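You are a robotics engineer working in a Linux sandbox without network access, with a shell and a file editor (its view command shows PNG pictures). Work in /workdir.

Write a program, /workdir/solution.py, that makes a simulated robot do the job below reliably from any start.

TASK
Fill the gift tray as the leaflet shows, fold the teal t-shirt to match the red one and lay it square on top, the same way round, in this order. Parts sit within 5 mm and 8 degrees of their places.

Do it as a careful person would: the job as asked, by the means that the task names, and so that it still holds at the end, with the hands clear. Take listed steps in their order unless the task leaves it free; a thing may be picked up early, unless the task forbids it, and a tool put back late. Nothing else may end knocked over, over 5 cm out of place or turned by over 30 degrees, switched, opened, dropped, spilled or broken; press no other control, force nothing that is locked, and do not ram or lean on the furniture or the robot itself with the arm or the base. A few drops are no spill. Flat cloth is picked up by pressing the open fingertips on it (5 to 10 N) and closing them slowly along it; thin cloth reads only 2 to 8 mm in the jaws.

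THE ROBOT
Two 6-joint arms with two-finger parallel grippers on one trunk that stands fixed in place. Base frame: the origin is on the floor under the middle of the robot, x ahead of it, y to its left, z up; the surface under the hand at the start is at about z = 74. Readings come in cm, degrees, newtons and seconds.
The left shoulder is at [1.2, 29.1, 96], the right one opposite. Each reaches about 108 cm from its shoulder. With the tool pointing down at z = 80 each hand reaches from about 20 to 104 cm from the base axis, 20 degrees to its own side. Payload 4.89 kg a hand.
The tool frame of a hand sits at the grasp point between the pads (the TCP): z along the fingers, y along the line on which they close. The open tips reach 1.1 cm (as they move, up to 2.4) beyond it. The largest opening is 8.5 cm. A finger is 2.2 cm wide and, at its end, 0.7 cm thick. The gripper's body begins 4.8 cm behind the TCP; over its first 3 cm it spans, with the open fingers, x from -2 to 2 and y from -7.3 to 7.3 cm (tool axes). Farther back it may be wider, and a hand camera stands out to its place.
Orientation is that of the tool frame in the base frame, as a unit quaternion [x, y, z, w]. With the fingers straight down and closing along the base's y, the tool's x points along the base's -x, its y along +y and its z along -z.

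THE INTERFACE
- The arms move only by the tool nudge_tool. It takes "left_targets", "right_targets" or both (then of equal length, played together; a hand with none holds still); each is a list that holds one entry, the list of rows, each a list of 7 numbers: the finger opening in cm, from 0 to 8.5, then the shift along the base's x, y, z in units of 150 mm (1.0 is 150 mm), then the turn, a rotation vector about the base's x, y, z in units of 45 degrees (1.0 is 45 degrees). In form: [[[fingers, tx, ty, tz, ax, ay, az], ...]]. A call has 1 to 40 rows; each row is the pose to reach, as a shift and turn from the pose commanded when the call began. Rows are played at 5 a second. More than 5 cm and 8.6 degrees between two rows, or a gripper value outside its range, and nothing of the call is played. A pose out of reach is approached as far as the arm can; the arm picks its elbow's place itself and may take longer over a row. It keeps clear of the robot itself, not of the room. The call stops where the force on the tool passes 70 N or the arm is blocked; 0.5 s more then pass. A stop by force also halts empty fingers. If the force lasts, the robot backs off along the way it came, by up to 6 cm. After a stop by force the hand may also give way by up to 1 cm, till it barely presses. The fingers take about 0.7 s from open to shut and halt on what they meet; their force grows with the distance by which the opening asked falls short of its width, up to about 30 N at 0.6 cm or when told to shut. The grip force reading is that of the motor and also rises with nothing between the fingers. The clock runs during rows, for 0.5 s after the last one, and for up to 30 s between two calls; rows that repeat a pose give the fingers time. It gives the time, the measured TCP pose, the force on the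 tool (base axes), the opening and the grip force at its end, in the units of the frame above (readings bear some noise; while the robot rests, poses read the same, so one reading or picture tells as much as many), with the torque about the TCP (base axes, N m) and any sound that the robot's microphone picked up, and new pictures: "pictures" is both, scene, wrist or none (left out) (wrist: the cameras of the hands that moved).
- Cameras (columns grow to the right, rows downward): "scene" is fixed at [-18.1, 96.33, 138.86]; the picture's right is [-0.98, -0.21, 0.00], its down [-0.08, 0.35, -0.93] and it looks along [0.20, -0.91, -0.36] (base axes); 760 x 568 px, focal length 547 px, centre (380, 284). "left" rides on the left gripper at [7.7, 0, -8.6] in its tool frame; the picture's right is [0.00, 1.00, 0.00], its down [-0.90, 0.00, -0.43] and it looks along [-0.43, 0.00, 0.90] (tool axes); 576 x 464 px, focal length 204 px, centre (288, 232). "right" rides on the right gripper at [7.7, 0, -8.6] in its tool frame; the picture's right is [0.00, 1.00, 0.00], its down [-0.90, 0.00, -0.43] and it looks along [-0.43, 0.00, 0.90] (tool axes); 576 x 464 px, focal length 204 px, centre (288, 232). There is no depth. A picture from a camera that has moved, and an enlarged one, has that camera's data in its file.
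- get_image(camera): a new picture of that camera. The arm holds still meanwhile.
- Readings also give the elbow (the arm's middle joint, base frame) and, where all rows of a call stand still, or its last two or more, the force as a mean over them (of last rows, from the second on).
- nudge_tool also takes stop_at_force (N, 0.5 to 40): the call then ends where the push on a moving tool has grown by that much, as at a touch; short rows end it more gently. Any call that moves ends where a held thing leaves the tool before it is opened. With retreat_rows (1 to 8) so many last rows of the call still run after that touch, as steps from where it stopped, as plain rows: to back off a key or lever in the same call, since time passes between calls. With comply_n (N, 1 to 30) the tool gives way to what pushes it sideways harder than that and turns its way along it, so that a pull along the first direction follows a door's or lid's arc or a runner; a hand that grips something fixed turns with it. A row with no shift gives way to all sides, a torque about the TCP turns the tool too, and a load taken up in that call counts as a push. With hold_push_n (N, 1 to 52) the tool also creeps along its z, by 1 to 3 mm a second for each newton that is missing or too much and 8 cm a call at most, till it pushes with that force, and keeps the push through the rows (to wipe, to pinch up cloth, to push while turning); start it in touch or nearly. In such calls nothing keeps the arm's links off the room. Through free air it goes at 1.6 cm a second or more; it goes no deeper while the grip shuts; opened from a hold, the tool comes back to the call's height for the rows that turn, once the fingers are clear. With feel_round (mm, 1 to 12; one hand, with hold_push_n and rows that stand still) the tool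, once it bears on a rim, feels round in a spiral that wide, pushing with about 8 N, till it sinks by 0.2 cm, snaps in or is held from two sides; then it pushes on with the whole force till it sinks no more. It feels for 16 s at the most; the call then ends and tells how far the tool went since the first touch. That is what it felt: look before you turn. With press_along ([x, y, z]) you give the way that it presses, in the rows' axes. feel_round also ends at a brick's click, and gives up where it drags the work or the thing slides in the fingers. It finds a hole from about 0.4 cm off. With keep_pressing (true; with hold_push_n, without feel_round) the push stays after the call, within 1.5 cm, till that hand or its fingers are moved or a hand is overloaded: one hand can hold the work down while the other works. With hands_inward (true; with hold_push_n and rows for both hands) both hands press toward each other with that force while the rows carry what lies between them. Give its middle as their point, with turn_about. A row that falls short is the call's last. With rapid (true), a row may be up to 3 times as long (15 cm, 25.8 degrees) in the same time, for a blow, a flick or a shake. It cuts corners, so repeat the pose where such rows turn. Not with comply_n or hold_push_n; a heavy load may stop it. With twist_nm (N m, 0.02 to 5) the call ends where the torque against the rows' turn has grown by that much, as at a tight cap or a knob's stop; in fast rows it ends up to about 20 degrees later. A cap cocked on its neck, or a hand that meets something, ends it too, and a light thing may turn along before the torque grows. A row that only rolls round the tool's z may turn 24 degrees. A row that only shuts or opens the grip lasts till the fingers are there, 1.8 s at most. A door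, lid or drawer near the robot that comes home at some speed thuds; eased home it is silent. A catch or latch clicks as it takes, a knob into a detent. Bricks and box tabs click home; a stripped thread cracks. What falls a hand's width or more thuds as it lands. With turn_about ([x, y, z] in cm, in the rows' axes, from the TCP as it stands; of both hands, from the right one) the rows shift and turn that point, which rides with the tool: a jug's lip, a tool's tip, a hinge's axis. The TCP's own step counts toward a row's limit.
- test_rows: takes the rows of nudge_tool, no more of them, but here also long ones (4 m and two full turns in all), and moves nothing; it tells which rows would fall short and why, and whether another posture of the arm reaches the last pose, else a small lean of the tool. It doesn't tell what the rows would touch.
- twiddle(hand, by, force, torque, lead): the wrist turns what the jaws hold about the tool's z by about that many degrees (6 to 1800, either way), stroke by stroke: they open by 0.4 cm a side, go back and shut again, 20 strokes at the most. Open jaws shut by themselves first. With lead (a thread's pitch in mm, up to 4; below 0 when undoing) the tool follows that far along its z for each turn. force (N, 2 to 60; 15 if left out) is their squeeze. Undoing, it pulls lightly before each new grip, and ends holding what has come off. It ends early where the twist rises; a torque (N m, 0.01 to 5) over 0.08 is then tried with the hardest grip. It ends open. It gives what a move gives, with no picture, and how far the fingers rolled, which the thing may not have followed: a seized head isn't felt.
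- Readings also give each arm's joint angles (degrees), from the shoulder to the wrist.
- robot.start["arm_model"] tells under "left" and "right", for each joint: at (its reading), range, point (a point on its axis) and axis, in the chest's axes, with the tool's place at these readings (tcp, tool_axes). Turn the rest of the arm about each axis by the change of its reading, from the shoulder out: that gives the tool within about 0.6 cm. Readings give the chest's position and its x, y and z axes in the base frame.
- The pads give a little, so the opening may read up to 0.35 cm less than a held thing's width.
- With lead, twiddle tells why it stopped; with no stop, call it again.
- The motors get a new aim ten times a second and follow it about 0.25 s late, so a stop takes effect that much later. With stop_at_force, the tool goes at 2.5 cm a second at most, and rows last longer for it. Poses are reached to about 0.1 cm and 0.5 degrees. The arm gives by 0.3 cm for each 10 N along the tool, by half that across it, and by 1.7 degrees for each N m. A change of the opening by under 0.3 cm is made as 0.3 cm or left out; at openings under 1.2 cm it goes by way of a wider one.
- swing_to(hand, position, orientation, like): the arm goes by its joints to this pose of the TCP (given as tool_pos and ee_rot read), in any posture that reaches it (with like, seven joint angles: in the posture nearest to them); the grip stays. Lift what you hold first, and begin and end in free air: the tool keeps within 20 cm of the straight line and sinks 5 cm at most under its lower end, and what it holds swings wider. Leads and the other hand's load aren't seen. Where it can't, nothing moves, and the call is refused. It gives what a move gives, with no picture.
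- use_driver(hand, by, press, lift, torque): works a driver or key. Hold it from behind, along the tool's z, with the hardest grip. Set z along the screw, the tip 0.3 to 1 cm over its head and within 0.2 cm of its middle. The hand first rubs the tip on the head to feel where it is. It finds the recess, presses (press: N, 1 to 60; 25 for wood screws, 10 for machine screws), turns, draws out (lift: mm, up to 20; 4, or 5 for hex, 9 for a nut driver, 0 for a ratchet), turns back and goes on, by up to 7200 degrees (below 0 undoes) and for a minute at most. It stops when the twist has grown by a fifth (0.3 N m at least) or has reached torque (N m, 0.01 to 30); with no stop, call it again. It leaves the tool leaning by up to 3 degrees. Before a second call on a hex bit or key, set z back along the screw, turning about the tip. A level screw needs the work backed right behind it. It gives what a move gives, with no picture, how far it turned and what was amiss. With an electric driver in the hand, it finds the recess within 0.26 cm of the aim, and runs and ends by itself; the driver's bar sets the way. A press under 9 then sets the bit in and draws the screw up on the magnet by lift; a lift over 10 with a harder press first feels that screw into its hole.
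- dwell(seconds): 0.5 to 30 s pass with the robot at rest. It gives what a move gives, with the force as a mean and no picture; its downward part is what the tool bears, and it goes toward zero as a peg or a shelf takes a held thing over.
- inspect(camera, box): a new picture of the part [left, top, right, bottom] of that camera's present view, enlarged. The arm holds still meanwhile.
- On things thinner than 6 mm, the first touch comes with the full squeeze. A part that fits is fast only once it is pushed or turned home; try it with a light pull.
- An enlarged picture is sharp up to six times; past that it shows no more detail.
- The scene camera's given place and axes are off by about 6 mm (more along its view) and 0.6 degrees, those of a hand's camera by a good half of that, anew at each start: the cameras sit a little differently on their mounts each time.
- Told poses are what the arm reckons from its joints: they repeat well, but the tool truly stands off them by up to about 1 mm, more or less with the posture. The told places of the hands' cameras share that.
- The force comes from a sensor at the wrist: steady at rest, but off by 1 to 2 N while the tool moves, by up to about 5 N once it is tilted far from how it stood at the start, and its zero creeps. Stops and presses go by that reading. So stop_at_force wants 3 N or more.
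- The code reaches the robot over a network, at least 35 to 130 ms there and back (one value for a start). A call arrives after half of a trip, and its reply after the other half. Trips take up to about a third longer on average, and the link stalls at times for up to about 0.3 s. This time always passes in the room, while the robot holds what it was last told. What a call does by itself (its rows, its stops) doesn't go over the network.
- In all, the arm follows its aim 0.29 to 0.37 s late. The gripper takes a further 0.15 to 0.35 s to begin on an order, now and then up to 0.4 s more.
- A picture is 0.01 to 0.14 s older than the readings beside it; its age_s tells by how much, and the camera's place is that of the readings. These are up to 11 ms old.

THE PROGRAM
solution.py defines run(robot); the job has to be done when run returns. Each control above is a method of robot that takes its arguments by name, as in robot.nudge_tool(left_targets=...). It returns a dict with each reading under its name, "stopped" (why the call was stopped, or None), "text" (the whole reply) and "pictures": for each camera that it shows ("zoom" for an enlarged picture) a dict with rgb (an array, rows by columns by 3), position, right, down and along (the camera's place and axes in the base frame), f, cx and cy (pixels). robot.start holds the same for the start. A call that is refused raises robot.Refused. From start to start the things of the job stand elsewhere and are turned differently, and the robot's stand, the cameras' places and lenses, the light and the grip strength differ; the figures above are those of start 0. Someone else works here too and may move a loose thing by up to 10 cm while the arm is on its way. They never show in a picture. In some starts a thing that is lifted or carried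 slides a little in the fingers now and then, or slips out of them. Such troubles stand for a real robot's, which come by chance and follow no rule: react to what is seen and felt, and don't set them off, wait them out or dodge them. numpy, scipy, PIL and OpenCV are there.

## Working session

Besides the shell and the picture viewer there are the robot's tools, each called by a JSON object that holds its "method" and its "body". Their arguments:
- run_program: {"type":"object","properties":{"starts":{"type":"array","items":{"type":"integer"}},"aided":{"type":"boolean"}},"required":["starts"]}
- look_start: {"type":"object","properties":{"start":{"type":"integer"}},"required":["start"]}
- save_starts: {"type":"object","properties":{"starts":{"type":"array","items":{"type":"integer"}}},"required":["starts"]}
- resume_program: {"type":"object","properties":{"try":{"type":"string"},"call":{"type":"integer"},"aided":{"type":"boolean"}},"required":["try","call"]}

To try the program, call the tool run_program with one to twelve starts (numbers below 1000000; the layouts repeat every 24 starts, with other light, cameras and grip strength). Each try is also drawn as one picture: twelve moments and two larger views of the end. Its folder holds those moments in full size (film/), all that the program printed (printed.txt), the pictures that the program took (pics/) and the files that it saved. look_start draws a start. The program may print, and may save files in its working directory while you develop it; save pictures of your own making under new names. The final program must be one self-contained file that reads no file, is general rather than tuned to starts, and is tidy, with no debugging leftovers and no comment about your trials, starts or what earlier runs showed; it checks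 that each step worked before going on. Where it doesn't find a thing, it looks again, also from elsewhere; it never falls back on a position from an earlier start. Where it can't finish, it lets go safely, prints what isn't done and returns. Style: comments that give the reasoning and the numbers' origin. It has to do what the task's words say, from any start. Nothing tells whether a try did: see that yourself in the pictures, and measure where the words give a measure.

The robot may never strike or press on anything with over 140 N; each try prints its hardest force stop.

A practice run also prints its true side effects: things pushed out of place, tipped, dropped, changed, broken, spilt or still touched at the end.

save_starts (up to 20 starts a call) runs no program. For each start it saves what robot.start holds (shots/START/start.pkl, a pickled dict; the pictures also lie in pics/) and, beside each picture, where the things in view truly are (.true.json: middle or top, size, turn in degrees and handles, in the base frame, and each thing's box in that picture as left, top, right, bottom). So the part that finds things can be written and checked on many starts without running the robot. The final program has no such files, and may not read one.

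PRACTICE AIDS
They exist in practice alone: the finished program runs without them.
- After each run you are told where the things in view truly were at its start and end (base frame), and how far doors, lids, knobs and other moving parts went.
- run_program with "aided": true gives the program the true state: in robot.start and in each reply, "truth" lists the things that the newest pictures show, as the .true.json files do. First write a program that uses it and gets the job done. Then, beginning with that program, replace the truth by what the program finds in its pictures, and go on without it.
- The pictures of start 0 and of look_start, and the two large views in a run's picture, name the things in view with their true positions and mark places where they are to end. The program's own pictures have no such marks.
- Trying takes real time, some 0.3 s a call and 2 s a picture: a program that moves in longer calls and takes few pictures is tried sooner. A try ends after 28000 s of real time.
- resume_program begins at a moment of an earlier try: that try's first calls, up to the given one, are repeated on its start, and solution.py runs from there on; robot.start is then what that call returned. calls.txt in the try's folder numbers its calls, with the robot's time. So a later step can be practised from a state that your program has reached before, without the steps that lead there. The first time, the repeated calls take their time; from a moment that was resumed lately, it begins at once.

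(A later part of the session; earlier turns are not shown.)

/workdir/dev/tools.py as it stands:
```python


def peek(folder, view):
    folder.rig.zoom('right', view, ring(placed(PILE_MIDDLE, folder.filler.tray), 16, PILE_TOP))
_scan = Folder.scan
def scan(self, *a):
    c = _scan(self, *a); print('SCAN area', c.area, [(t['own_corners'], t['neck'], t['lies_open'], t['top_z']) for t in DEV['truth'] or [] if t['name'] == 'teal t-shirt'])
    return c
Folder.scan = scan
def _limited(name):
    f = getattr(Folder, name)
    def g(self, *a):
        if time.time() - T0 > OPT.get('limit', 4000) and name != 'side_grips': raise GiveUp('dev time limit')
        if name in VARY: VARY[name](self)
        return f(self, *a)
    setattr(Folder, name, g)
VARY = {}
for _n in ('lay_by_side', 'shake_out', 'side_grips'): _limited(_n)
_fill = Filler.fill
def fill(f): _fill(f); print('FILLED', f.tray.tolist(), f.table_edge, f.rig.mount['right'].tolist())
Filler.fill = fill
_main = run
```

```bash
cd /workdir; ls; ls src; cat buildt.sh; cat final.sh; wc -l src/*; diff -r src tmp/src_029 | head -400
```

```text
build.sh
buildt.sh
dev
final.sh
pics
runs
shots
solution.py
src
start0
tmp
a_base.py
b_tray.py
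c_fill.py
d_shirt.py
e_fold.py
#!/bin/sh
# test builds never run to their end, so that they cannot become the fallback program
cd /workdir; cat src/*.py dev/tools.py dev/$1.py dev/harness.py > solution.py
printf '\n_whole = run\ndef run(robot):\n    _whole(robot)\n    raise SystemError("test build")\n' >> solution.py
python3 -c "exec(open('solution.py').read())" && echo built
#!/bin/sh
cd /workdir; cat src/*.py | grep -v '# DEV' > solution.py; python3 -c "exec(open('solution.py').read())" && echo final built
  310 src/a_base.py
  247 src/b_tray.py
  320 src/c_fill.py
  183 src/d_shirt.py
  599 src/e_fold.py
 1659 total
diff -r src/b_tray.py tmp/src_029/b_tray.py
27d26
<         self.width, self.length = np.ptp(outline, axis=0)
163,164c162
<             # On its edge a part is 1.8 cm wide.
<             if area < (8 if colour in ('rust', 'green') else 2.5) or min(size) < 1.6 or not 3.5 < max(size) < 9:
---
>             if area < (8 if colour in ('rust', 'green') else 2.5) or min(size) < 3 or max(size) > 9:
180,181c178,179
< def part_hull(view, part, guess, floor):
<     """The pixels that span the largest patch of a part's colour near a guess; None if there is none."""
---
> def fit_part(view, part, guess, floor):
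>     """Fit a part's frame to its outline, from a guess within about 1.5 cm.  None if it isn't there."""
190,210d187
<     return cv2.convexHull(np.argwhere(patches[0])[:, ::-1].astype(np.float32))[:, 0]
< 
< 
< def fit_standing(view, part, guess, floor):
<     """The frame of a part that stands on its edge, with y along its length; else None."""
<     hull = part_hull(view, part, guess, floor)
<     if hull is None:
<         return None
<     # Its ends show from about three quarters of its height, be they round or square.
<     middle, size, turn = cv2.minAreaRect(view.ground(hull, floor + 0.75 * part.width).astype(np.float32))
<     if abs(np.sort(size) - (part.height, part.length)).max() > 0.8:
<         return None
<     return np.array([*middle, turn + 90 * (size[0] > size[1])])
< 
< 
< def fit_part(view, part, guess, floor, face_up=True):
<     """Fit a part's frame to its outline, from a guess within about 1.5 cm.  None if it doesn't
<     lie there with the given face up; a bracelet is the same both ways up."""
<     hull = part_hull(view, part, guess, floor)
<     if hull is None or (part.outline is BANGLE and not face_up):
<         return None
211a189
>     hull = cv2.convexHull(np.argwhere(patches[0])[:, ::-1].astype(np.float32))[:, 0]
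214c192
<     def misfit(values, mirror):
---
>     def misfit(values):
216c194
<         rim = placed(part.outline * (1, mirror), values)
---
>         rim = placed(part.outline, values)
222,225c200,201
<     mirrors = (1, -1) if part.outline is COIL else (1,)        # upside down, the spiral winds the other way
<     fit, mirror = min(((least_squares(misfit, [*middle, turn, 0], loss='soft_l1', f_scale=0.04,
<                                       x_scale=[1, 1, 30, 1], args=[mirror]), mirror)
<                        for turn in turns for mirror in mirrors), key=lambda found: found[0].cost)
---
>     fit = min((least_squares(misfit, [*middle, turn, 0], loss='soft_l1', f_scale=0.04, x_scale=[1, 1, 30, 1])
>                for turn in turns), key=lambda f: f.cost)
230c206
<         # The outline is the same both ways round; the brass stud sits 0.9 cm off the middle of its face.
---
>         # The outline is the same both ways round; the brass stud sits 0.9 cm off the middle.
234c210
<         if (max(studs) > 0.05) != face_up:
---
>         if max(studs) < 0.05:
237,239c213
<     if part.outline is COIL and (mirror == 1) != face_up:
<         return None
<     if part.outline is COIL and face_up:
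---
>     if part.outline is COIL:
diff -r src/c_fill.py tmp/src_029/c_fill.py
6d5
< TURNING_LEANS = (30, -60)      # a quarter turn apart; the camera comes down with the first, the wrist with the second
111,112c110,111
<     def close_view(self, hand, part, xy):
<         """A view from straight above a place, and the height of the floor there."""
---
>     def measure(self, hand, part, xy):
>         """A part's frame, seen from straight above it, or None if it is not there."""
115,119c114
<         return self.rig.zoom(hand, self.rig.look(hand), ring(xy, 4.5, floor + part.height)), floor
< 
<     def measure(self, hand, part, xy):
<         """A part's frame, or None if it does not lie there face up."""
<         view, floor = self.close_view(hand, part, xy)
---
>         view = self.rig.zoom(hand, self.rig.look(hand), ring(xy, 4.5, floor + part.height))
125,126c120,121
<     def obstacles(self, part, floor):
<         """Points of what stands in the way of a hand that works on a part at this height."""
---
>     def room(self, part, frame, yaw):
>         """The gap between the open fingers round a part and whatever else stands near, up to 2 cm."""
128c123
<         if floor == TABLE:
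---
>         if floor_under(frame, self.tray) == TABLE:
131,135d125
<         return np.vstack(things)
< 
<     def room(self, part, frame, yaw):
<         """The gap between the open fingers round a part and whatever else stands near, up to 2 cm."""
<         things = self.obstacles(part, floor_under(frame, self.tray))
139c129
<         return min(2.0, *(norm(things - finger).min(initial=9) for finger in fingers))
---
>         return min(2.0, *(norm(np.vstack(things) - finger).min(initial=9) for finger in fingers))
216,273d205
<     def turning_place(self, part):
<         """A frame on the table where the leaning hand, which takes 12 cm either way along its x, has most room."""
<         things = self.obstacles(part, TABLE)
< 
<         def merit(place):
<             poses = (tip_pose((*place[:2], TABLE + 2), place[2], OPEN, lean * unit(place[2])) for lean in TURNING_LEANS)
<             gaps = norm(things[:, None] - placed([(x, 0) for x in range(-12, 13, 3)], place)).min(0)
<             return min(spare_reach('right', p) for p in poses) > 1.5, min(gaps.min(), 9) + gaps[4]
< 
<         return max((np.array([*xy, yaw]) for xy in grid((self.table_edge + 9, -14), (4, 20), 2).reshape(-1, 2)
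<                     for yaw in (-90, 90)), key=merit)
< 
<     def tilt(self, part, start, end):
<         """Grip a part by its ends with the hand at one pose and let it go at another.  Returns whether that worked."""
<         rig, squeeze = self.rig, part.length - 0.8
<         if not rig.move({'right': start}, step=0.5, hold=1, stop_at_force=6):
<             return False
<         rig.move({'right': changed(start, opening=squeeze)}, hold=1)
<         # Turning on the spot takes 2.5 cm for the part's corners.
<         up = 2.5 if norm(start[:2] - end[:2]) < 6 else CARRY_FOOT - TABLE
<         held = (abs(rig.opening('right') - part.length) < 0.6
<                 and rig.move({'right': [changed(p, up, squeeze) for p in (start, end)]}, step=3.5, hold=1))
<         if held:
<             rig.move({'right': changed(end, 0, squeeze)}, step=0.4, hold=1, stop_at_force=5)
<         rig.move({'right': changed(rig.aim['right'], opening=end[6])}, hold=2)
<         return held
< 
<     def turn_up(self, part, xy):
<         """A part that slipped may have fallen on its back or its edge.  The hand cannot lean far
<         enough for half a turn, so it stands the part on its edge and then tips it over."""
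<         def at(frame, height, lean, past):
<             """The open fingertips this far past the part's middle, which is at this height."""
<             p = tip_pose((*frame[:2], height), frame[2], part.length, lean * unit(frame[2]))
<             return pose(p[:3] + rotation(p).apply([0, 0, past]), p[3], part.length + 1.8, p[4:6])
< 
<         view, floor = self.close_view('right', part, xy)
<         lying, standing = fit_part(view, part, xy, floor, face_up=False), fit_standing(view, part, xy, floor)
<         place, (first, last) = self.turning_place(part), TURNING_LEANS
<         print('TURN', part.name, xy, lying, standing, place)  # DEV
<         if lying is not None:
<             if self.carry('right', part, lying, lambda: place, TABLE) is None:
<                 return
<             # With the tips 0.25 cm past the middle, their lower corners just clear the table.
<             start = at(place, TABLE + part.height / 2, first, 0.25)
<             self.travel('right', changed(start, 3))
<             if not self.tilt(part, start, at(place, TABLE + part.width / 2 + 0.15, last, 0.25)):
<                 return
<             start = at(place, TABLE + part.width / 2, 0, 0.8)
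<             self.rig.move({'right': start})    # the open jaws keep a round part from rolling off
<         elif standing is not None:
<             standing[2] = wrap(standing[2] - place[2] / 2, 180) + place[2] / 2
<             start = at(standing, floor + part.width / 2, 0, 0.8)
<             self.travel('right', changed(start, 5))
<         else:
<             return
<         # Let go with its lower edge 0.3 cm over the table, it is far past its balance and falls flat.
<         self.tilt(part, start, at(place, TABLE + abs(unit(last)) @ (part.width, part.height) / 2 + 0.3, last, 0.8))
< 
286c218
<         for _ in range(10):
---
>         for _ in range(8):
295d226
<                 self.turn_up(part, xy)
```

```bash
cd /workdir; cat src/a_base.py; cat src/b_tray.py
```

```text
"""Fill the gift tray, then fold the teal t-shirt and lay it on the red one.

1. The right hand sets the five parts into their pockets, in the leaflet's order.
2. The shirt is hung by its corners and laid down until its outline can be told, then
   laid by one side until it lies flat and face down.
3. Both sides are folded in and the hem is brought up to the collar.
4. Only the right hand reaches the tray, so the tray is drawn up to the folded shirt, both
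   hands turn the shirt over onto the red one, and the tray is put back.
Every step is looked at afterwards; a fold that is not neat is shaken out and made again.

Lengths are in cm, angles in degrees, places in the base frame.  Everything is
found with the two hand cameras, since the fixed camera is often blocked.
"""
from contextlib import suppress

import cv2
import numpy as np
from scipy import ndimage
from scipy.optimize import least_squares
from scipy.spatial import cKDTree
from scipy.spatial.transform import Rotation

TABLE = 74.0                                   # given height of the table top
SIDE = {'left': 1, 'right': -1}                # sign of y on each hand's side
OTHER = {'left': 'right', 'right': 'left'}
ARM_FOOT = {'left': (6.0, 42.0), 'right': (6.0, -42.0)}   # first joint's axis, from the arm model
UPRIGHT_REACH = 90.0     # the arm model gives 92.6 from that axis with the fingers straight down
OPEN = 8.5
CAMERA_ARM = 7.7         # the camera stands this far behind the fingers of an upright hand


class GiveUp(Exception):
    """A step cannot be finished; the text says why."""


class Setback(Exception):
    """A move with the cloth went wrong; the work goes on from whatever lies there."""


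def unit(angle):
    return np.array([np.cos(np.radians(angle)), np.sin(np.radians(angle))])


def bearing(vector):
    return float(np.degrees(np.arctan2(vector[1], vector[0])))


def wrap(angle, period=360):
    return (angle + period / 2) % period - period / 2


def turned(points, angle):
    c, s = unit(angle)
    return np.asarray(points, float) @ np.array([[c, s], [-s, c]])


def placed(points, frame):
    """Points of a plane frame (x, y, turn) in the base frame."""
    return turned(points, frame[2]) + frame[:2]


def local(points, frame):
    return turned(np.asarray(points, float) - frame[:2], -frame[2])


def at_height(points, z):
    points = np.asarray(points, float)
    return np.concatenate([points, np.broadcast_to(z, points.shape[:-1])[..., None]], -1)


def norm(vectors):
    return np.linalg.norm(vectors, axis=-1)


# ------------------------------------------------------------------ moving

def tip_length(opening):
    """How far the fingertips reach past the TCP: they swing on a linkage (felt on the table)."""
    return float(np.interp(opening, [0, 2, 4, 6, OPEN], [2.45, 2.48, 2.31, 1.93, 1.16]))


def pose(xyz, yaw, opening, lean=(0, 0)):
    """A hand's pose.  At yaw 0 the jaws close along y and the camera is on the robot's side;
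    lean is the direction and angle by which the fingers point away from straight down."""
    return np.array([*xyz, yaw, *lean, opening], float)


def leaning(lean):
    return Rotation.from_rotvec([lean[1], -lean[0], 0], degrees=True)


def rotation(p):
    return leaning(p[4:6]) * Rotation.from_euler('z', p[3], degrees=True) * Rotation.from_quat([0, 1, 0, 0])


def changed(p, up=0.0, opening=None):
    return pose(p[:3] + (0, 0, up), p[3], p[6] if opening is None else opening, p[4:6])


def radius(hand, xy):
    return float(norm(np.subtract(xy[:2], ARM_FOOT[hand])))


def outward(hand, xy):
    return bearing(np.subtract(xy[:2], ARM_FOOT[hand]))


def abreast(places):
    """Whether hands at {hand: xy} can be lifted: the nearer one is a wrist's width beside the other arm."""
    near, far = sorted(places, key=lambda hand: places[hand][0])
    return SIDE[near] * (places[near] - ARM_FOOT[far]) @ unit(outward(far, places[far]) + 90) > 12


def tip_pose(tip, yaw, opening, lean=(0, 0)):
    """The pose that puts the middle of the fingertips at a point."""
    p = pose(tip, yaw, opening, lean)
    p[:3] -= rotation(p).apply([0, 0, tip_length(opening)])
    return p


def tip_of(p):
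    return p[:3] + rotation(p).apply([0, 0, tip_length(p[6])])


def spare_reach(hand, p):
    """How much of the arm's length is left over at a pose; the link lengths are the arm model's."""
    along = rotation(p).apply([0, 0, 1])
    wrist = p[:3] - 24.2 * along - (*ARM_FOOT[hand], 96)
    out = np.sqrt(max(wrist[:2] @ wrist[:2] - 13.3 ** 2, 1))      # the wrist lies beside the arm's plane
    ahead = unit(bearing(wrist) + SIDE[hand] * bearing((out, 13.3)))
    return 81.7 - norm((out, wrist[2]) - 10 * unit(bearing((along[:2] @ ahead, along[2])) + 90))


def reaching(hand, tip, yaw, opening=0.0, least=0, lean=(0, 0)):
    """Fingertips at a point, with the hand leaning farther outward only as the reach calls for."""
    poses = (tip_pose(tip, yaw, opening, lean + more * unit(outward(hand, tip)))
             for more in range(least, int(86 - norm(lean)), 2))
    return max(poses, key=lambda p: min(spare_reach(hand, p), 0.8))


def drawn_in(hand, p):
    """A pose on the way, moved towards the arm's foot if it is a little too far."""
    return pose(p[:3] - at_height(unit(outward(hand, p)), 0) * 1.2 * max(0.3 - spare_reach(hand, p), 0), p[3], p[6], p[4:6])


class Rig:
    """The robot, driven in absolute poses."""
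    MAX_ROWS, MAX_TURN = 40, 8.3               # the interface allows 40 rows of 8.6 degrees

    def __init__(self, robot):
        self.robot, self.now = robot, robot.start
        self.aim = {h: pose((0, 0, 0), 0, OPEN) for h in SIDE}
        self.mount = {h: np.zeros(6) for h in SIDE}      # error of each camera's told place
        for hand in SIDE:
            self.sync(hand)

    def force(self, hand):
        return np.array(self.now[hand + '_ft_force'], float)

    def opening(self, hand):
        return self.now[hand + '_opening']

    def calibrated(self, hand):
        return self.mount[hand].any()

    def sync(self, hand):
        """Take the measured pose as the commanded one."""
        turn = Rotation.from_quat(self.now[hand + '_ee_rot'])
        along = turn.apply([0, 0, 1])
        lean = unit(bearing(along)) * np.degrees(np.arccos(np.clip(-along[2], -1, 1)))
        yaw = bearing((leaning(lean).inv() * turn).apply([-1, 0, 0]))
        old = self.aim[hand]
        self.aim[hand] = pose(self.now[hand + '_tool_pos'], old[3] + wrap(yaw - old[3]), old[6], lean)

    def targets(self, rows):
        """{hand: [pose, ...]} as the interface wants it: shifts and turns from the present aim."""
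        def row(start, p):
            turn = (rotation(p) * rotation(start).inv()).as_rotvec(degrees=True)
            return [float(np.clip(p[6], 0, OPEN)), *((p[:3] - start[:3]) / 15).tolist(), *(turn / 45).tolist()]

        return {hand + '_targets': [[row(self.aim[hand], p) for p in poses]] for hand, poses in rows.items()}

    def can(self, rows):
        """Whether these poses are in reach with the arms clear of each other."""
        return not any('fall short' in key for key in self.robot.test_rows(**self.targets(rows)))

    def play(self, rows, **options):
        """Play {hand: [pose, ...]}, one pose a row.  False if the motion was cut short."""
        for first in range(0, max(map(len, rows.values())), self.MAX_ROWS):
            chunk = {hand: poses[first:first + self.MAX_ROWS] for hand, poses in rows.items()}
            try:
                self.now = self.robot.nudge_tool(**self.targets(chunk), **options)
            except self.robot.Refused:         # nothing of the call was played
                return False
            short = self.now['stopped'] or any('out of reach' in key for key in self.now)
            for hand, poses in rows.items():
                before, self.aim[hand] = self.aim[hand], poses[:first + self.MAX_ROWS][-1].copy()
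                if short:
                    self.aim[hand][3] = (before[3] + self.aim[hand][3]) / 2
                    self.sync(hand)
            if short:
                return False
        return True

    def move(self, goals, step=4.5, hold=0, **options):
        """Go through {hand: pose or [pose, ...]}; both hands pass their n-th poses together."""
        goals = {h: np.atleast_2d(g) for h, g in goals.items()}
        most = self.MAX_TURN * (3 if options.get('rapid') else 1)
        rows = {h: [self.aim[h]] for h in goals}
        for k in range(max(map(len, goals.values()))):
            ends = {h: g[min(k, len(g) - 1)] for h, g in goals.items()}
            spans = [ends[h] - rows[h][-1] for h in goals]
            count = int(np.ceil(max(max(norm(d[:3]) / step, self.sweep(d) / most, 1) for d in spans)))
            for hand in goals:
                leg = np.linspace(rows[hand][-1], ends[hand], count + 1)[1:]
                leg[:, 6] = ends[hand][6]
                rows[hand] += [drawn_in(hand, p) for p in leg[:-1]] + [leg[-1]]
        return self.play({h: r[1:] + [r[-1]] * hold for h, r in rows.items()}, **options)

    @staticmethod
    def sweep(span):
        """Upper bound of the turn that a change of yaw and lean makes."""
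        return abs(span[3]) + norm(span[4:6])

    def look(self, hand, box=None):
        if norm(self.force(hand)) < 4:         # free and at rest, so the reading is the true aim
            self.sync(hand)
        if box is None:
            return View(self.robot.get_image(camera=hand)['pictures'][hand], self.mount[hand])
        return View(self.robot.inspect(camera=hand, box=box)['pictures']['zoom'], self.mount[hand])

    def zoom(self, hand, view, points):
        """An enlarged picture of the part of a view that holds these points."""
        pixels = view.project(points)
        size = np.array(view.rgb.shape[1::-1])
        half = np.minimum((np.ptp(pixels, axis=0) / size).max(), 1) * size / 2
        middle = np.clip((pixels.min(0) + pixels.max(0)) / 2, half, size - half)
        return self.look(hand, [int(v) for v in (*(middle - half), *(middle + half))])


# ------------------------------------------------------------------ seeing

class View:
    """A picture with its camera, corrected by the camera's mounting error."""

    def __init__(self, picture, mount):
        self.picture, self.rgb = picture, picture['rgb']
        told = np.column_stack([picture[k] for k in ('right', 'down', 'along')])
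        self.place = np.asarray(picture['position']) + told @ mount[:3]
        self.axes = told @ Rotation.from_rotvec(mount[3:], degrees=True).as_matrix()
        self.focal, self.centre = picture['f'], np.array([picture['cx'], picture['cy']]) - 0.5

    def project(self, points):
        seen = (np.asarray(points, float) - self.place) @ self.axes
        return self.centre + self.focal * seen[..., :2] / np.maximum(seen[..., 2:], 0.1)

    def ground(self, pixels, z):
        """Where the rays of these pixels meet the height z."""
        rays = at_height((np.asarray(pixels, float) - self.centre) / self.focal, 1.0) @ self.axes.T
        length = (z - self.place[2]) / np.minimum(rays[..., 2], -0.05)
        return self.place[:2] + rays[..., :2] * length[..., None]

    def sample(self, image, points, outside=0.0):
        """Values of an image of this view at a two-dimensional array of points."""
        pixels = self.project(points).astype(np.float32)
        return cv2.remap(image, pixels[..., 0], pixels[..., 1], cv2.INTER_LINEAR,
                         borderMode=cv2.BORDER_CONSTANT, borderValue=(outside,) * 4)

    def colours(self):
        """Hue angle, strength and red brightness of each pixel, relative to the grey table.

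        Logarithms of channel ratios do not change with shade, and a colour cast only shifts them.
        """
        logs = np.log(cv2.GaussianBlur(self.rgb, (3, 3), 0.6).astype(np.float32) + 4)
        red, blue = logs[..., 0] - logs[..., 1], logs[..., 2] - logs[..., 1]
        grey = np.hypot(red - 0.05, blue + 0.08) < 0.3
        if grey.any():
            grey &= logs[..., 1] >= np.median(logs[..., 1][grey])
            red, blue = red - np.median(red[grey]), blue - np.median(blue[grey])
            logs = logs - np.median(logs[..., 1][grey])
        return np.degrees(np.arctan2(blue, red)), np.hypot(red, blue), logs[..., 0]

    def mask(self, colour, slack=1.0):
        hue, spread, least = COLOURS[colour]
        angle, strength, _ = self.colours()
        return ((abs(wrap(angle - hue)) < spread * slack) & (strength > least / slack)).astype(np.uint8)


# Hue, its spread and least strength, as View.colours measures them on the things themselves.
# Card and floor have a hue of -53 and a strength under 0.48, which the limits leave out.
# From close by the strap's leather has a bluish sheen, which takes its hue up to -15.
COLOURS = {'yellow': (-76, 15, 0.62), 'purple': (50, 28, 0.3), 'green': (-124, 20, 0.4),
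           'rust': (-33, 14, 0.44), 'leather': (-29, 18, 0.42),
           'red': (-3, 14, 0.55), 'teal': (178, 30, 0.45)}


def grid(centre, half, cell):
    """Points of a top view; its rows run along x and its columns along y."""
    xs, ys = (np.arange(-h, h + cell / 2, cell) + c for c, h in zip(centre, np.broadcast_to(half, 2)))
    return np.stack(np.meshgrid(xs, ys, indexing='ij'), -1)


def blobs(mask):
    """The connected patches of a mask, largest first."""
    count, labels, stats, _ = cv2.connectedComponentsWithStats(mask.astype(np.uint8))
    return [labels == k for k in 1 + np.argsort(-stats[1:count, cv2.CC_STAT_AREA])[:12]]


def ring(centre, size, z):
    return at_height(np.array([unit(a) for a in range(0, 360, 30)]) * size + centre[:2], z)


# ------------------------------------------------------------------ the tray and its parts

# The tray's frame has its origin in the tray's middle and x towards the shirts' collars.
# These sizes are measured in top views of the tray.
TRAY_HALF = np.array([19.25, 12.5])
INSERT_TOP, POCKET_FLOOR, RIM_TOP = TABLE + 4.2, TABLE + 3.6, TABLE + 4.5
INSERT_MIDDLE, INSERT_END = np.array([-13.3, 0.0]), -7.5
PILE_MIDDLE, PILE_SIZE, PILE_TOP = np.array([5.5, 0.0]), np.array([22.9, 18.9]), TABLE + 2.45

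ANGLES = np.arange(0, 360, 5)
CIRCLE = np.array([unit(a) for a in ANGLES])
# Outlines from above.  A part's x axis points to the purse's stud or to the strap's outer end.
BANGLE = 2.65 * CIRCLE
PURSE = np.array([np.sign(c) * (1.55, 2.45) + 0.35 * c for c in turned(CIRCLE, 2.5)])
COIL_AXIS = np.array([-0.11, 0.11])            # the spiral's axis is off the middle of its outline
COIL = CIRCLE * (2.72 - 0.46 * (-ANGLES[:, None] % 360) / 360) + COIL_AXIS


class Part:
    """A kind of part, and the pocket and turn that the leaflet gives it."""

    def __init__(self, name, colour, outline, height, pocket, pocket_size, turn):
        self.name, self.colour, self.outline, self.height = name, colour, outline, height
        self.pocket, self.pocket_size, self.turn = np.array(pocket), np.array(pocket_size), turn
        self.width, self.length = np.ptp(outline, axis=0)

    def home(self, tray):
        return np.array([*placed(self.pocket, tray), tray[2] + (self.turn or 0)])


# The leaflet's step 2 fills the back row and its step 3 the front row.
PARTS = [Part('purple bracelet', 'purple', BANGLE, 1.8, (-11.15, -8.65), (5.72, 5.72), None),
         Part('leather strap', 'rust', COIL, 2.2, (-11.15, 0), (5.72, 5.72), 90),
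         Part('yellow bracelet', 'yellow', BANGLE, 1.8, (-11.15, 8.65), (5.72, 5.72), None),
         Part('red purse', 'rust', PURSE, 1.9, (-16.58, -4.63), (4.14, 6.04), 180),
         Part('green purse', 'green', PURSE, 1.9, (-16.58, 4.63), (4.14, 6.04), 180)]


def insert_edges():
    """Short pieces of the insert's edges: middle, direction to the pale side, and is it a pocket's."""
    pieces = []
    for part in PARTS:
        for out in (np.array(d) for d in ((1, 0), (-1, 0), (0, 1), (0, -1))):
            for along in (-0.22, 0.22):
                pieces.append((*(part.pocket + (out / 2 + along * out[::-1]) * part.pocket_size), *out, 1))
    for y in np.linspace(-10, 10, 7):
        pieces += [(INSERT_END, y, -1, 0, 0), (0.25 - TRAY_HALF[0], y, 1, 0, 0)]
    for x in np.linspace(-17, -10, 4):
        pieces += [(x, side * (TRAY_HALF[1] - 0.25), 0, -side, 0) for side in (1, -1)]
    pieces = np.array(pieces)
    return pieces[:, :2], pieces[:, 2:4], pieces[:, 4] > 0


EDGE_MIDDLES, EDGE_NORMALS, EDGE_OF_POCKET = insert_edges()


def edge_contrast(view, tray, offsets):
    """For each edge piece and offset across it, how much paler its pale side is."""
    pale = np.log(cv2.GaussianBlur(view.rgb[..., 2], (3, 3), 0.7).astype(np.float32) + 8)
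    tint = view.colours()[1]
    across = EDGE_MIDDLES[:, None] + offsets[:, None] * EDGE_NORMALS[:, None]

    def mean(image, shift):
        rows = [across + shift * EDGE_NORMALS[:, None] + along * EDGE_NORMALS[:, None, ::-1]
                for along in np.linspace(-0.7, 0.7, 7)]
        return np.mean([view.sample(image, at_height(placed(r, tray), INSERT_TOP), np.nan) for r in rows], 0)

    contrast = np.nan_to_num(mean(pale, 0.07) - mean(pale, -0.07))
    # A part that stands in the way has an edge too, but one side of it is coloured.
    hidden = (mean(tint, 0.25) > 0.25) | (EDGE_OF_POCKET[:, None] & (mean(tint, -0.15) > 0.4))
    return np.where(hidden, 0, np.minimum(contrast, 1.5))


def seek_insert(view, tray):
    """The tray's frame near a rough one: where most of the insert's edges agree."""
    offsets = np.arange(-3.5, 3.51, 0.05)
    shifts = grid((0, 0), 2.5, 0.1).reshape(-1, 2)
    columns = np.rint((shifts @ EDGE_NORMALS.T - offsets[0]) / 0.05).astype(int)
    best = -1, tray
    for turn in tray[2] + np.arange(-8, 8.1, 2):
        frame = np.array([*(placed(INSERT_MIDDLE, tray) - turned(INSERT_MIDDLE, turn)), turn])
        contrast = ndimage.maximum_filter1d(np.clip(edge_contrast(view, frame, offsets), 0, 0.25), 5)
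        scores = contrast[np.arange(len(contrast)), columns].sum(1)
        if scores.max() > best[0]:
            best = scores.max(), np.array([*placed(shifts[scores.argmax()], frame), turn])
    return best[1]


def fit_insert(views, tray, mount, calibrate=False):
    """Fit the tray's frame to the insert's edges, and with views from several sides the
    camera's mounting error too.  Returns both and the share of edge pieces that fit."""
    state = np.concatenate([tray, mount])
    free = 9 if calibrate else 3
    for window in (0.7, 0.4, 0.25):
        offsets, found = np.arange(-window, window, 0.02), []
        for view in views:
            view = View(view.picture, state[3:])
            contrast = edge_contrast(view, state[:3], offsets)
            seen = contrast.max(1) > 0.08
            points = EDGE_MIDDLES + offsets[contrast.argmax(1)][:, None] * EDGE_NORMALS
            found.append((view, seen, view.project(at_height(placed(points[seen], state[:3]), INSERT_TOP))))

        def misfit(values):
            trial = np.concatenate([values, state[free:]])
            gaps = [((local(View(view.picture, trial[3:]).ground(pixels, INSERT_TOP), trial[:3])
                      - EDGE_MIDDLES[seen]) * EDGE_NORMALS[seen]).sum(1) / 0.06 for view, seen, pixels in found]
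            return np.concatenate(gaps + [trial[3:] / 0.4])    # mounts are off by about 0.4 cm and degrees

        fit = least_squares(misfit, state[:free], loss='soft_l1')
        state[:free] = fit.x
    return state[:3], state[3:], np.sum(abs(fit.fun[:-6]) < 2) / len(views) / len(EDGE_MIDDLES)


def guess_tray(view):
    """Rough frames of the tray, both ways round, from the folded shirt that lies on top in it."""
    points, cell = grid((82, -40), (36, 50), 0.25), 0.25
    for colour in ('red', 'teal'):
        mask = view.sample(view.mask(colour), at_height(points, PILE_TOP))
        for blob in blobs(cv2.morphologyEx(mask, cv2.MORPH_OPEN, np.ones((5, 5), np.uint8)))[:1]:
            middle, size, turn = cv2.minAreaRect(points[blob].astype(np.float32))
            if blob.sum() * cell ** 2 > 0.45 * PILE_SIZE.prod() and norm(np.sort(size)[::-1] - PILE_SIZE) < 4:
                turn = wrap(turn + (0 if size[0] > size[1] else 90) - 45, 180) + 45
                for way in (turn, wrap(turn + 180)):
                    yield np.array([*(middle - turned(PILE_MIDDLE, way)), way])


def find_table_edge(view):
    """The x of the table's near edge: the wooden floor is tinted and the table is not."""
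    points = grid((64, -18), (12, 18), 0.2)
    tint = np.median(view.sample(view.colours()[1], at_height(points, TABLE), 1.0), axis=1)
    return points[np.argmax(np.cumsum(np.minimum(tint, 0.4) - 0.2)), 0, 0]


def floor_under(xy, tray):
    """The height on which a part at this place stands."""
    x, y = local(xy[:2], tray)
    if abs(x) > TRAY_HALF[0] or abs(y) > TRAY_HALF[1]:
        return TABLE
    if any(norm((x, y) - part.pocket) < 0.45 for part in PARTS):
        return POCKET_FLOOR
    return INSERT_TOP if x < INSERT_END else PILE_TOP


def spot_parts(view, tray, table_edge):
    """Rough places of the parts in a wide view: {part: xy}."""
    points, cell = grid((84, -22), (28, 52), 0.15), 0.15
    in_tray = (abs(local(points, tray)) < TRAY_HALF).all(-1)
    spots = at_height(points, np.where(in_tray, INSERT_TOP, TABLE) + 1.2)
    brightness = view.sample(view.colours()[2], spots)
    # The red shirt's print, the ribbon reels beyond the tray and the floor have the parts' colours too.
    wrong = ((abs(local(points, tray) - PILE_MIDDLE) < (7, 6)).all(-1)
             | (local(points, tray)[..., 1] < -TRAY_HALF[1] - 6) | (points[..., 0] < table_edge + 0.6))
    best = {}
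    for colour in {part.colour for part in PARTS}:
        mask = (view.sample(view.mask(colour) * 255, spots) > 100) & ~wrong
        gap = 5 if colour == 'rust' else 9     # a bracelet's thin ring may show gaps
        mask = cv2.morphologyEx(mask.astype(np.uint8), cv2.MORPH_CLOSE, np.ones((gap, gap), np.uint8))
        for blob in blobs(mask):
            middle, size, _ = cv2.minAreaRect(points[blob].astype(np.float32))
            area = blob.sum() * cell ** 2
            # On its edge a part is 1.8 cm wide.
            if area < (8 if colour in ('rust', 'green') else 2.5) or min(size) < 1.6 or not 3.5 < max(size) < 9:
                continue
            kinds = [part for part in PARTS if part.colour == colour]
            if colour == 'rust':       # the purse's red is about as bright as the table, the strap's under half
                kinds = kinds[1:] if np.median(brightness[blob]) > -0.58 else kinds[:1]
            best.setdefault(kinds[0], np.array(middle))
    return best


def still_there(view, part, frame, floor, slack):
    """Whether a slanting view shows the part's colour all round the rim of its top, give or take slack."""
    rims = placed(0.94 * part.outline, frame) + grid((0, 0), slack, slack / 2).reshape(-1, 1, 2)
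    mask = cv2.dilate(view.mask(part.colour, 1.6), np.ones((3, 3)))
    return view.sample(mask, at_height(rims, floor + part.height - 0.2)).mean(1).max() > 0.85


def part_hull(view, part, guess, floor):
    """The pixels that span the largest patch of a part's colour near a guess; None if there is none."""
    mask = view.mask('leather' if part.outline is COIL else part.colour)
    # A bright part tints the wall of its pocket; such a line is under 1 mm, or 5 pixels, wide.
    mask = cv2.morphologyEx(mask, cv2.MORPH_OPEN, np.ones((5, 5), np.uint8))
    mask[rows, columns] = norm(view.ground(np.c_[columns, rows], floor + part.height * 0.7) - guess) < 4.8
    patches = blobs(cv2.morphologyEx(mask, cv2.MORPH_CLOSE, np.ones((5, 5), np.uint8)))
    if not patches or patches[0].sum() < 150:
        return None
    return cv2.convexHull(np.argwhere(patches[0])[:, ::-1].astype(np.float32))[:, 0]


def fit_standing(view, part, guess, floor):
    """The frame of a part that stands on its edge, with y along its length; else None."""
    hull = part_hull(view, part, guess, floor)
    if hull is None:
        return None
    # Its ends show from about three quarters of its height, be they round or square.
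    middle, size, turn = cv2.minAreaRect(view.ground(hull, floor + 0.75 * part.width).astype(np.float32))
    if abs(np.sort(size) - (part.height, part.length)).max() > 0.8:
        return None
    return np.array([*middle, turn + 90 * (size[0] > size[1])])


def fit_part(view, part, guess, floor, face_up=True):
    """Fit a part's frame to its outline, from a guess within about 1.5 cm.  None if it doesn't
    lie there with the given face up; a bracelet is the same both ways up."""
    hull = part_hull(view, part, guess, floor)
    if hull is None or (part.outline is BANGLE and not face_up):
        return None
    top = floor + part.height - 0.1            # the edges are rounded by about 0.1 cm
    extent = (view.ground(hull, top) @ CIRCLE.T).max(0)

    def misfit(values, mirror):
        """How far the picture's outline reaches past the model's in each direction."""
        rim = placed(part.outline * (1, mirror), values)
        foot = view.ground(view.project(at_height(rim, floor + 0.3)), top)
        return extent - (np.vstack([rim, foot]) @ CIRCLE.T).max(0) - values[3]

    middle = 2 * extent @ CIRCLE / len(CIRCLE)
    turns = [0] if part.turn is None else range(0, 360, 45)
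    mirrors = (1, -1) if part.outline is COIL else (1,)        # upside down, the spiral winds the other way
    fit, mirror = min(((least_squares(misfit, [*middle, turn, 0], loss='soft_l1', f_scale=0.04,
                                      x_scale=[1, 1, 30, 1], args=[mirror]), mirror)
                       for turn in turns for mirror in mirrors), key=lambda found: found[0].cost)
    if np.percentile(abs(fit.fun), 70) > 0.1 or abs(fit.x[3]) > 0.25:
        return None
    frame = np.array([*fit.x[:2], wrap(fit.x[2])])
    if part.outline is PURSE:
        # The outline is the same both ways round; the brass stud sits 0.9 cm off the middle of its face.
        gold = view.mask('yellow').astype(np.float32)
        studs = [view.sample(gold, at_height(placed(grid((x, 0), 0.5, 0.05), frame), top + 0.2)).mean()
                 for x in (0.9, -0.9)]
        if (max(studs) > 0.05) != face_up:
            return None
        frame[2] += 180 * np.argmax(studs)
    if part.outline is COIL and (mirror == 1) != face_up:
        return None
    if part.outline is COIL and face_up:
        # The strap's end is a step of one thickness in the outline.  A dark seam runs along the
        # middle of that thickness, so the reddest point across it counts.
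        angles, redness = frame[2] + np.arange(-30, 30, 0.25), view.colours()[1]
        band = np.array([[unit(a) * r for a in angles] for r in np.arange(2.44, 2.7, 0.03)]) + placed(COIL_AXIS, frame)
        along = view.sample(redness, at_height(band, top + 0.1)).max(0)
        step = ndimage.gaussian_filter1d(along, 6, order=1)
        frame[2] = angles[np.argmin(step)]
    return frame
```

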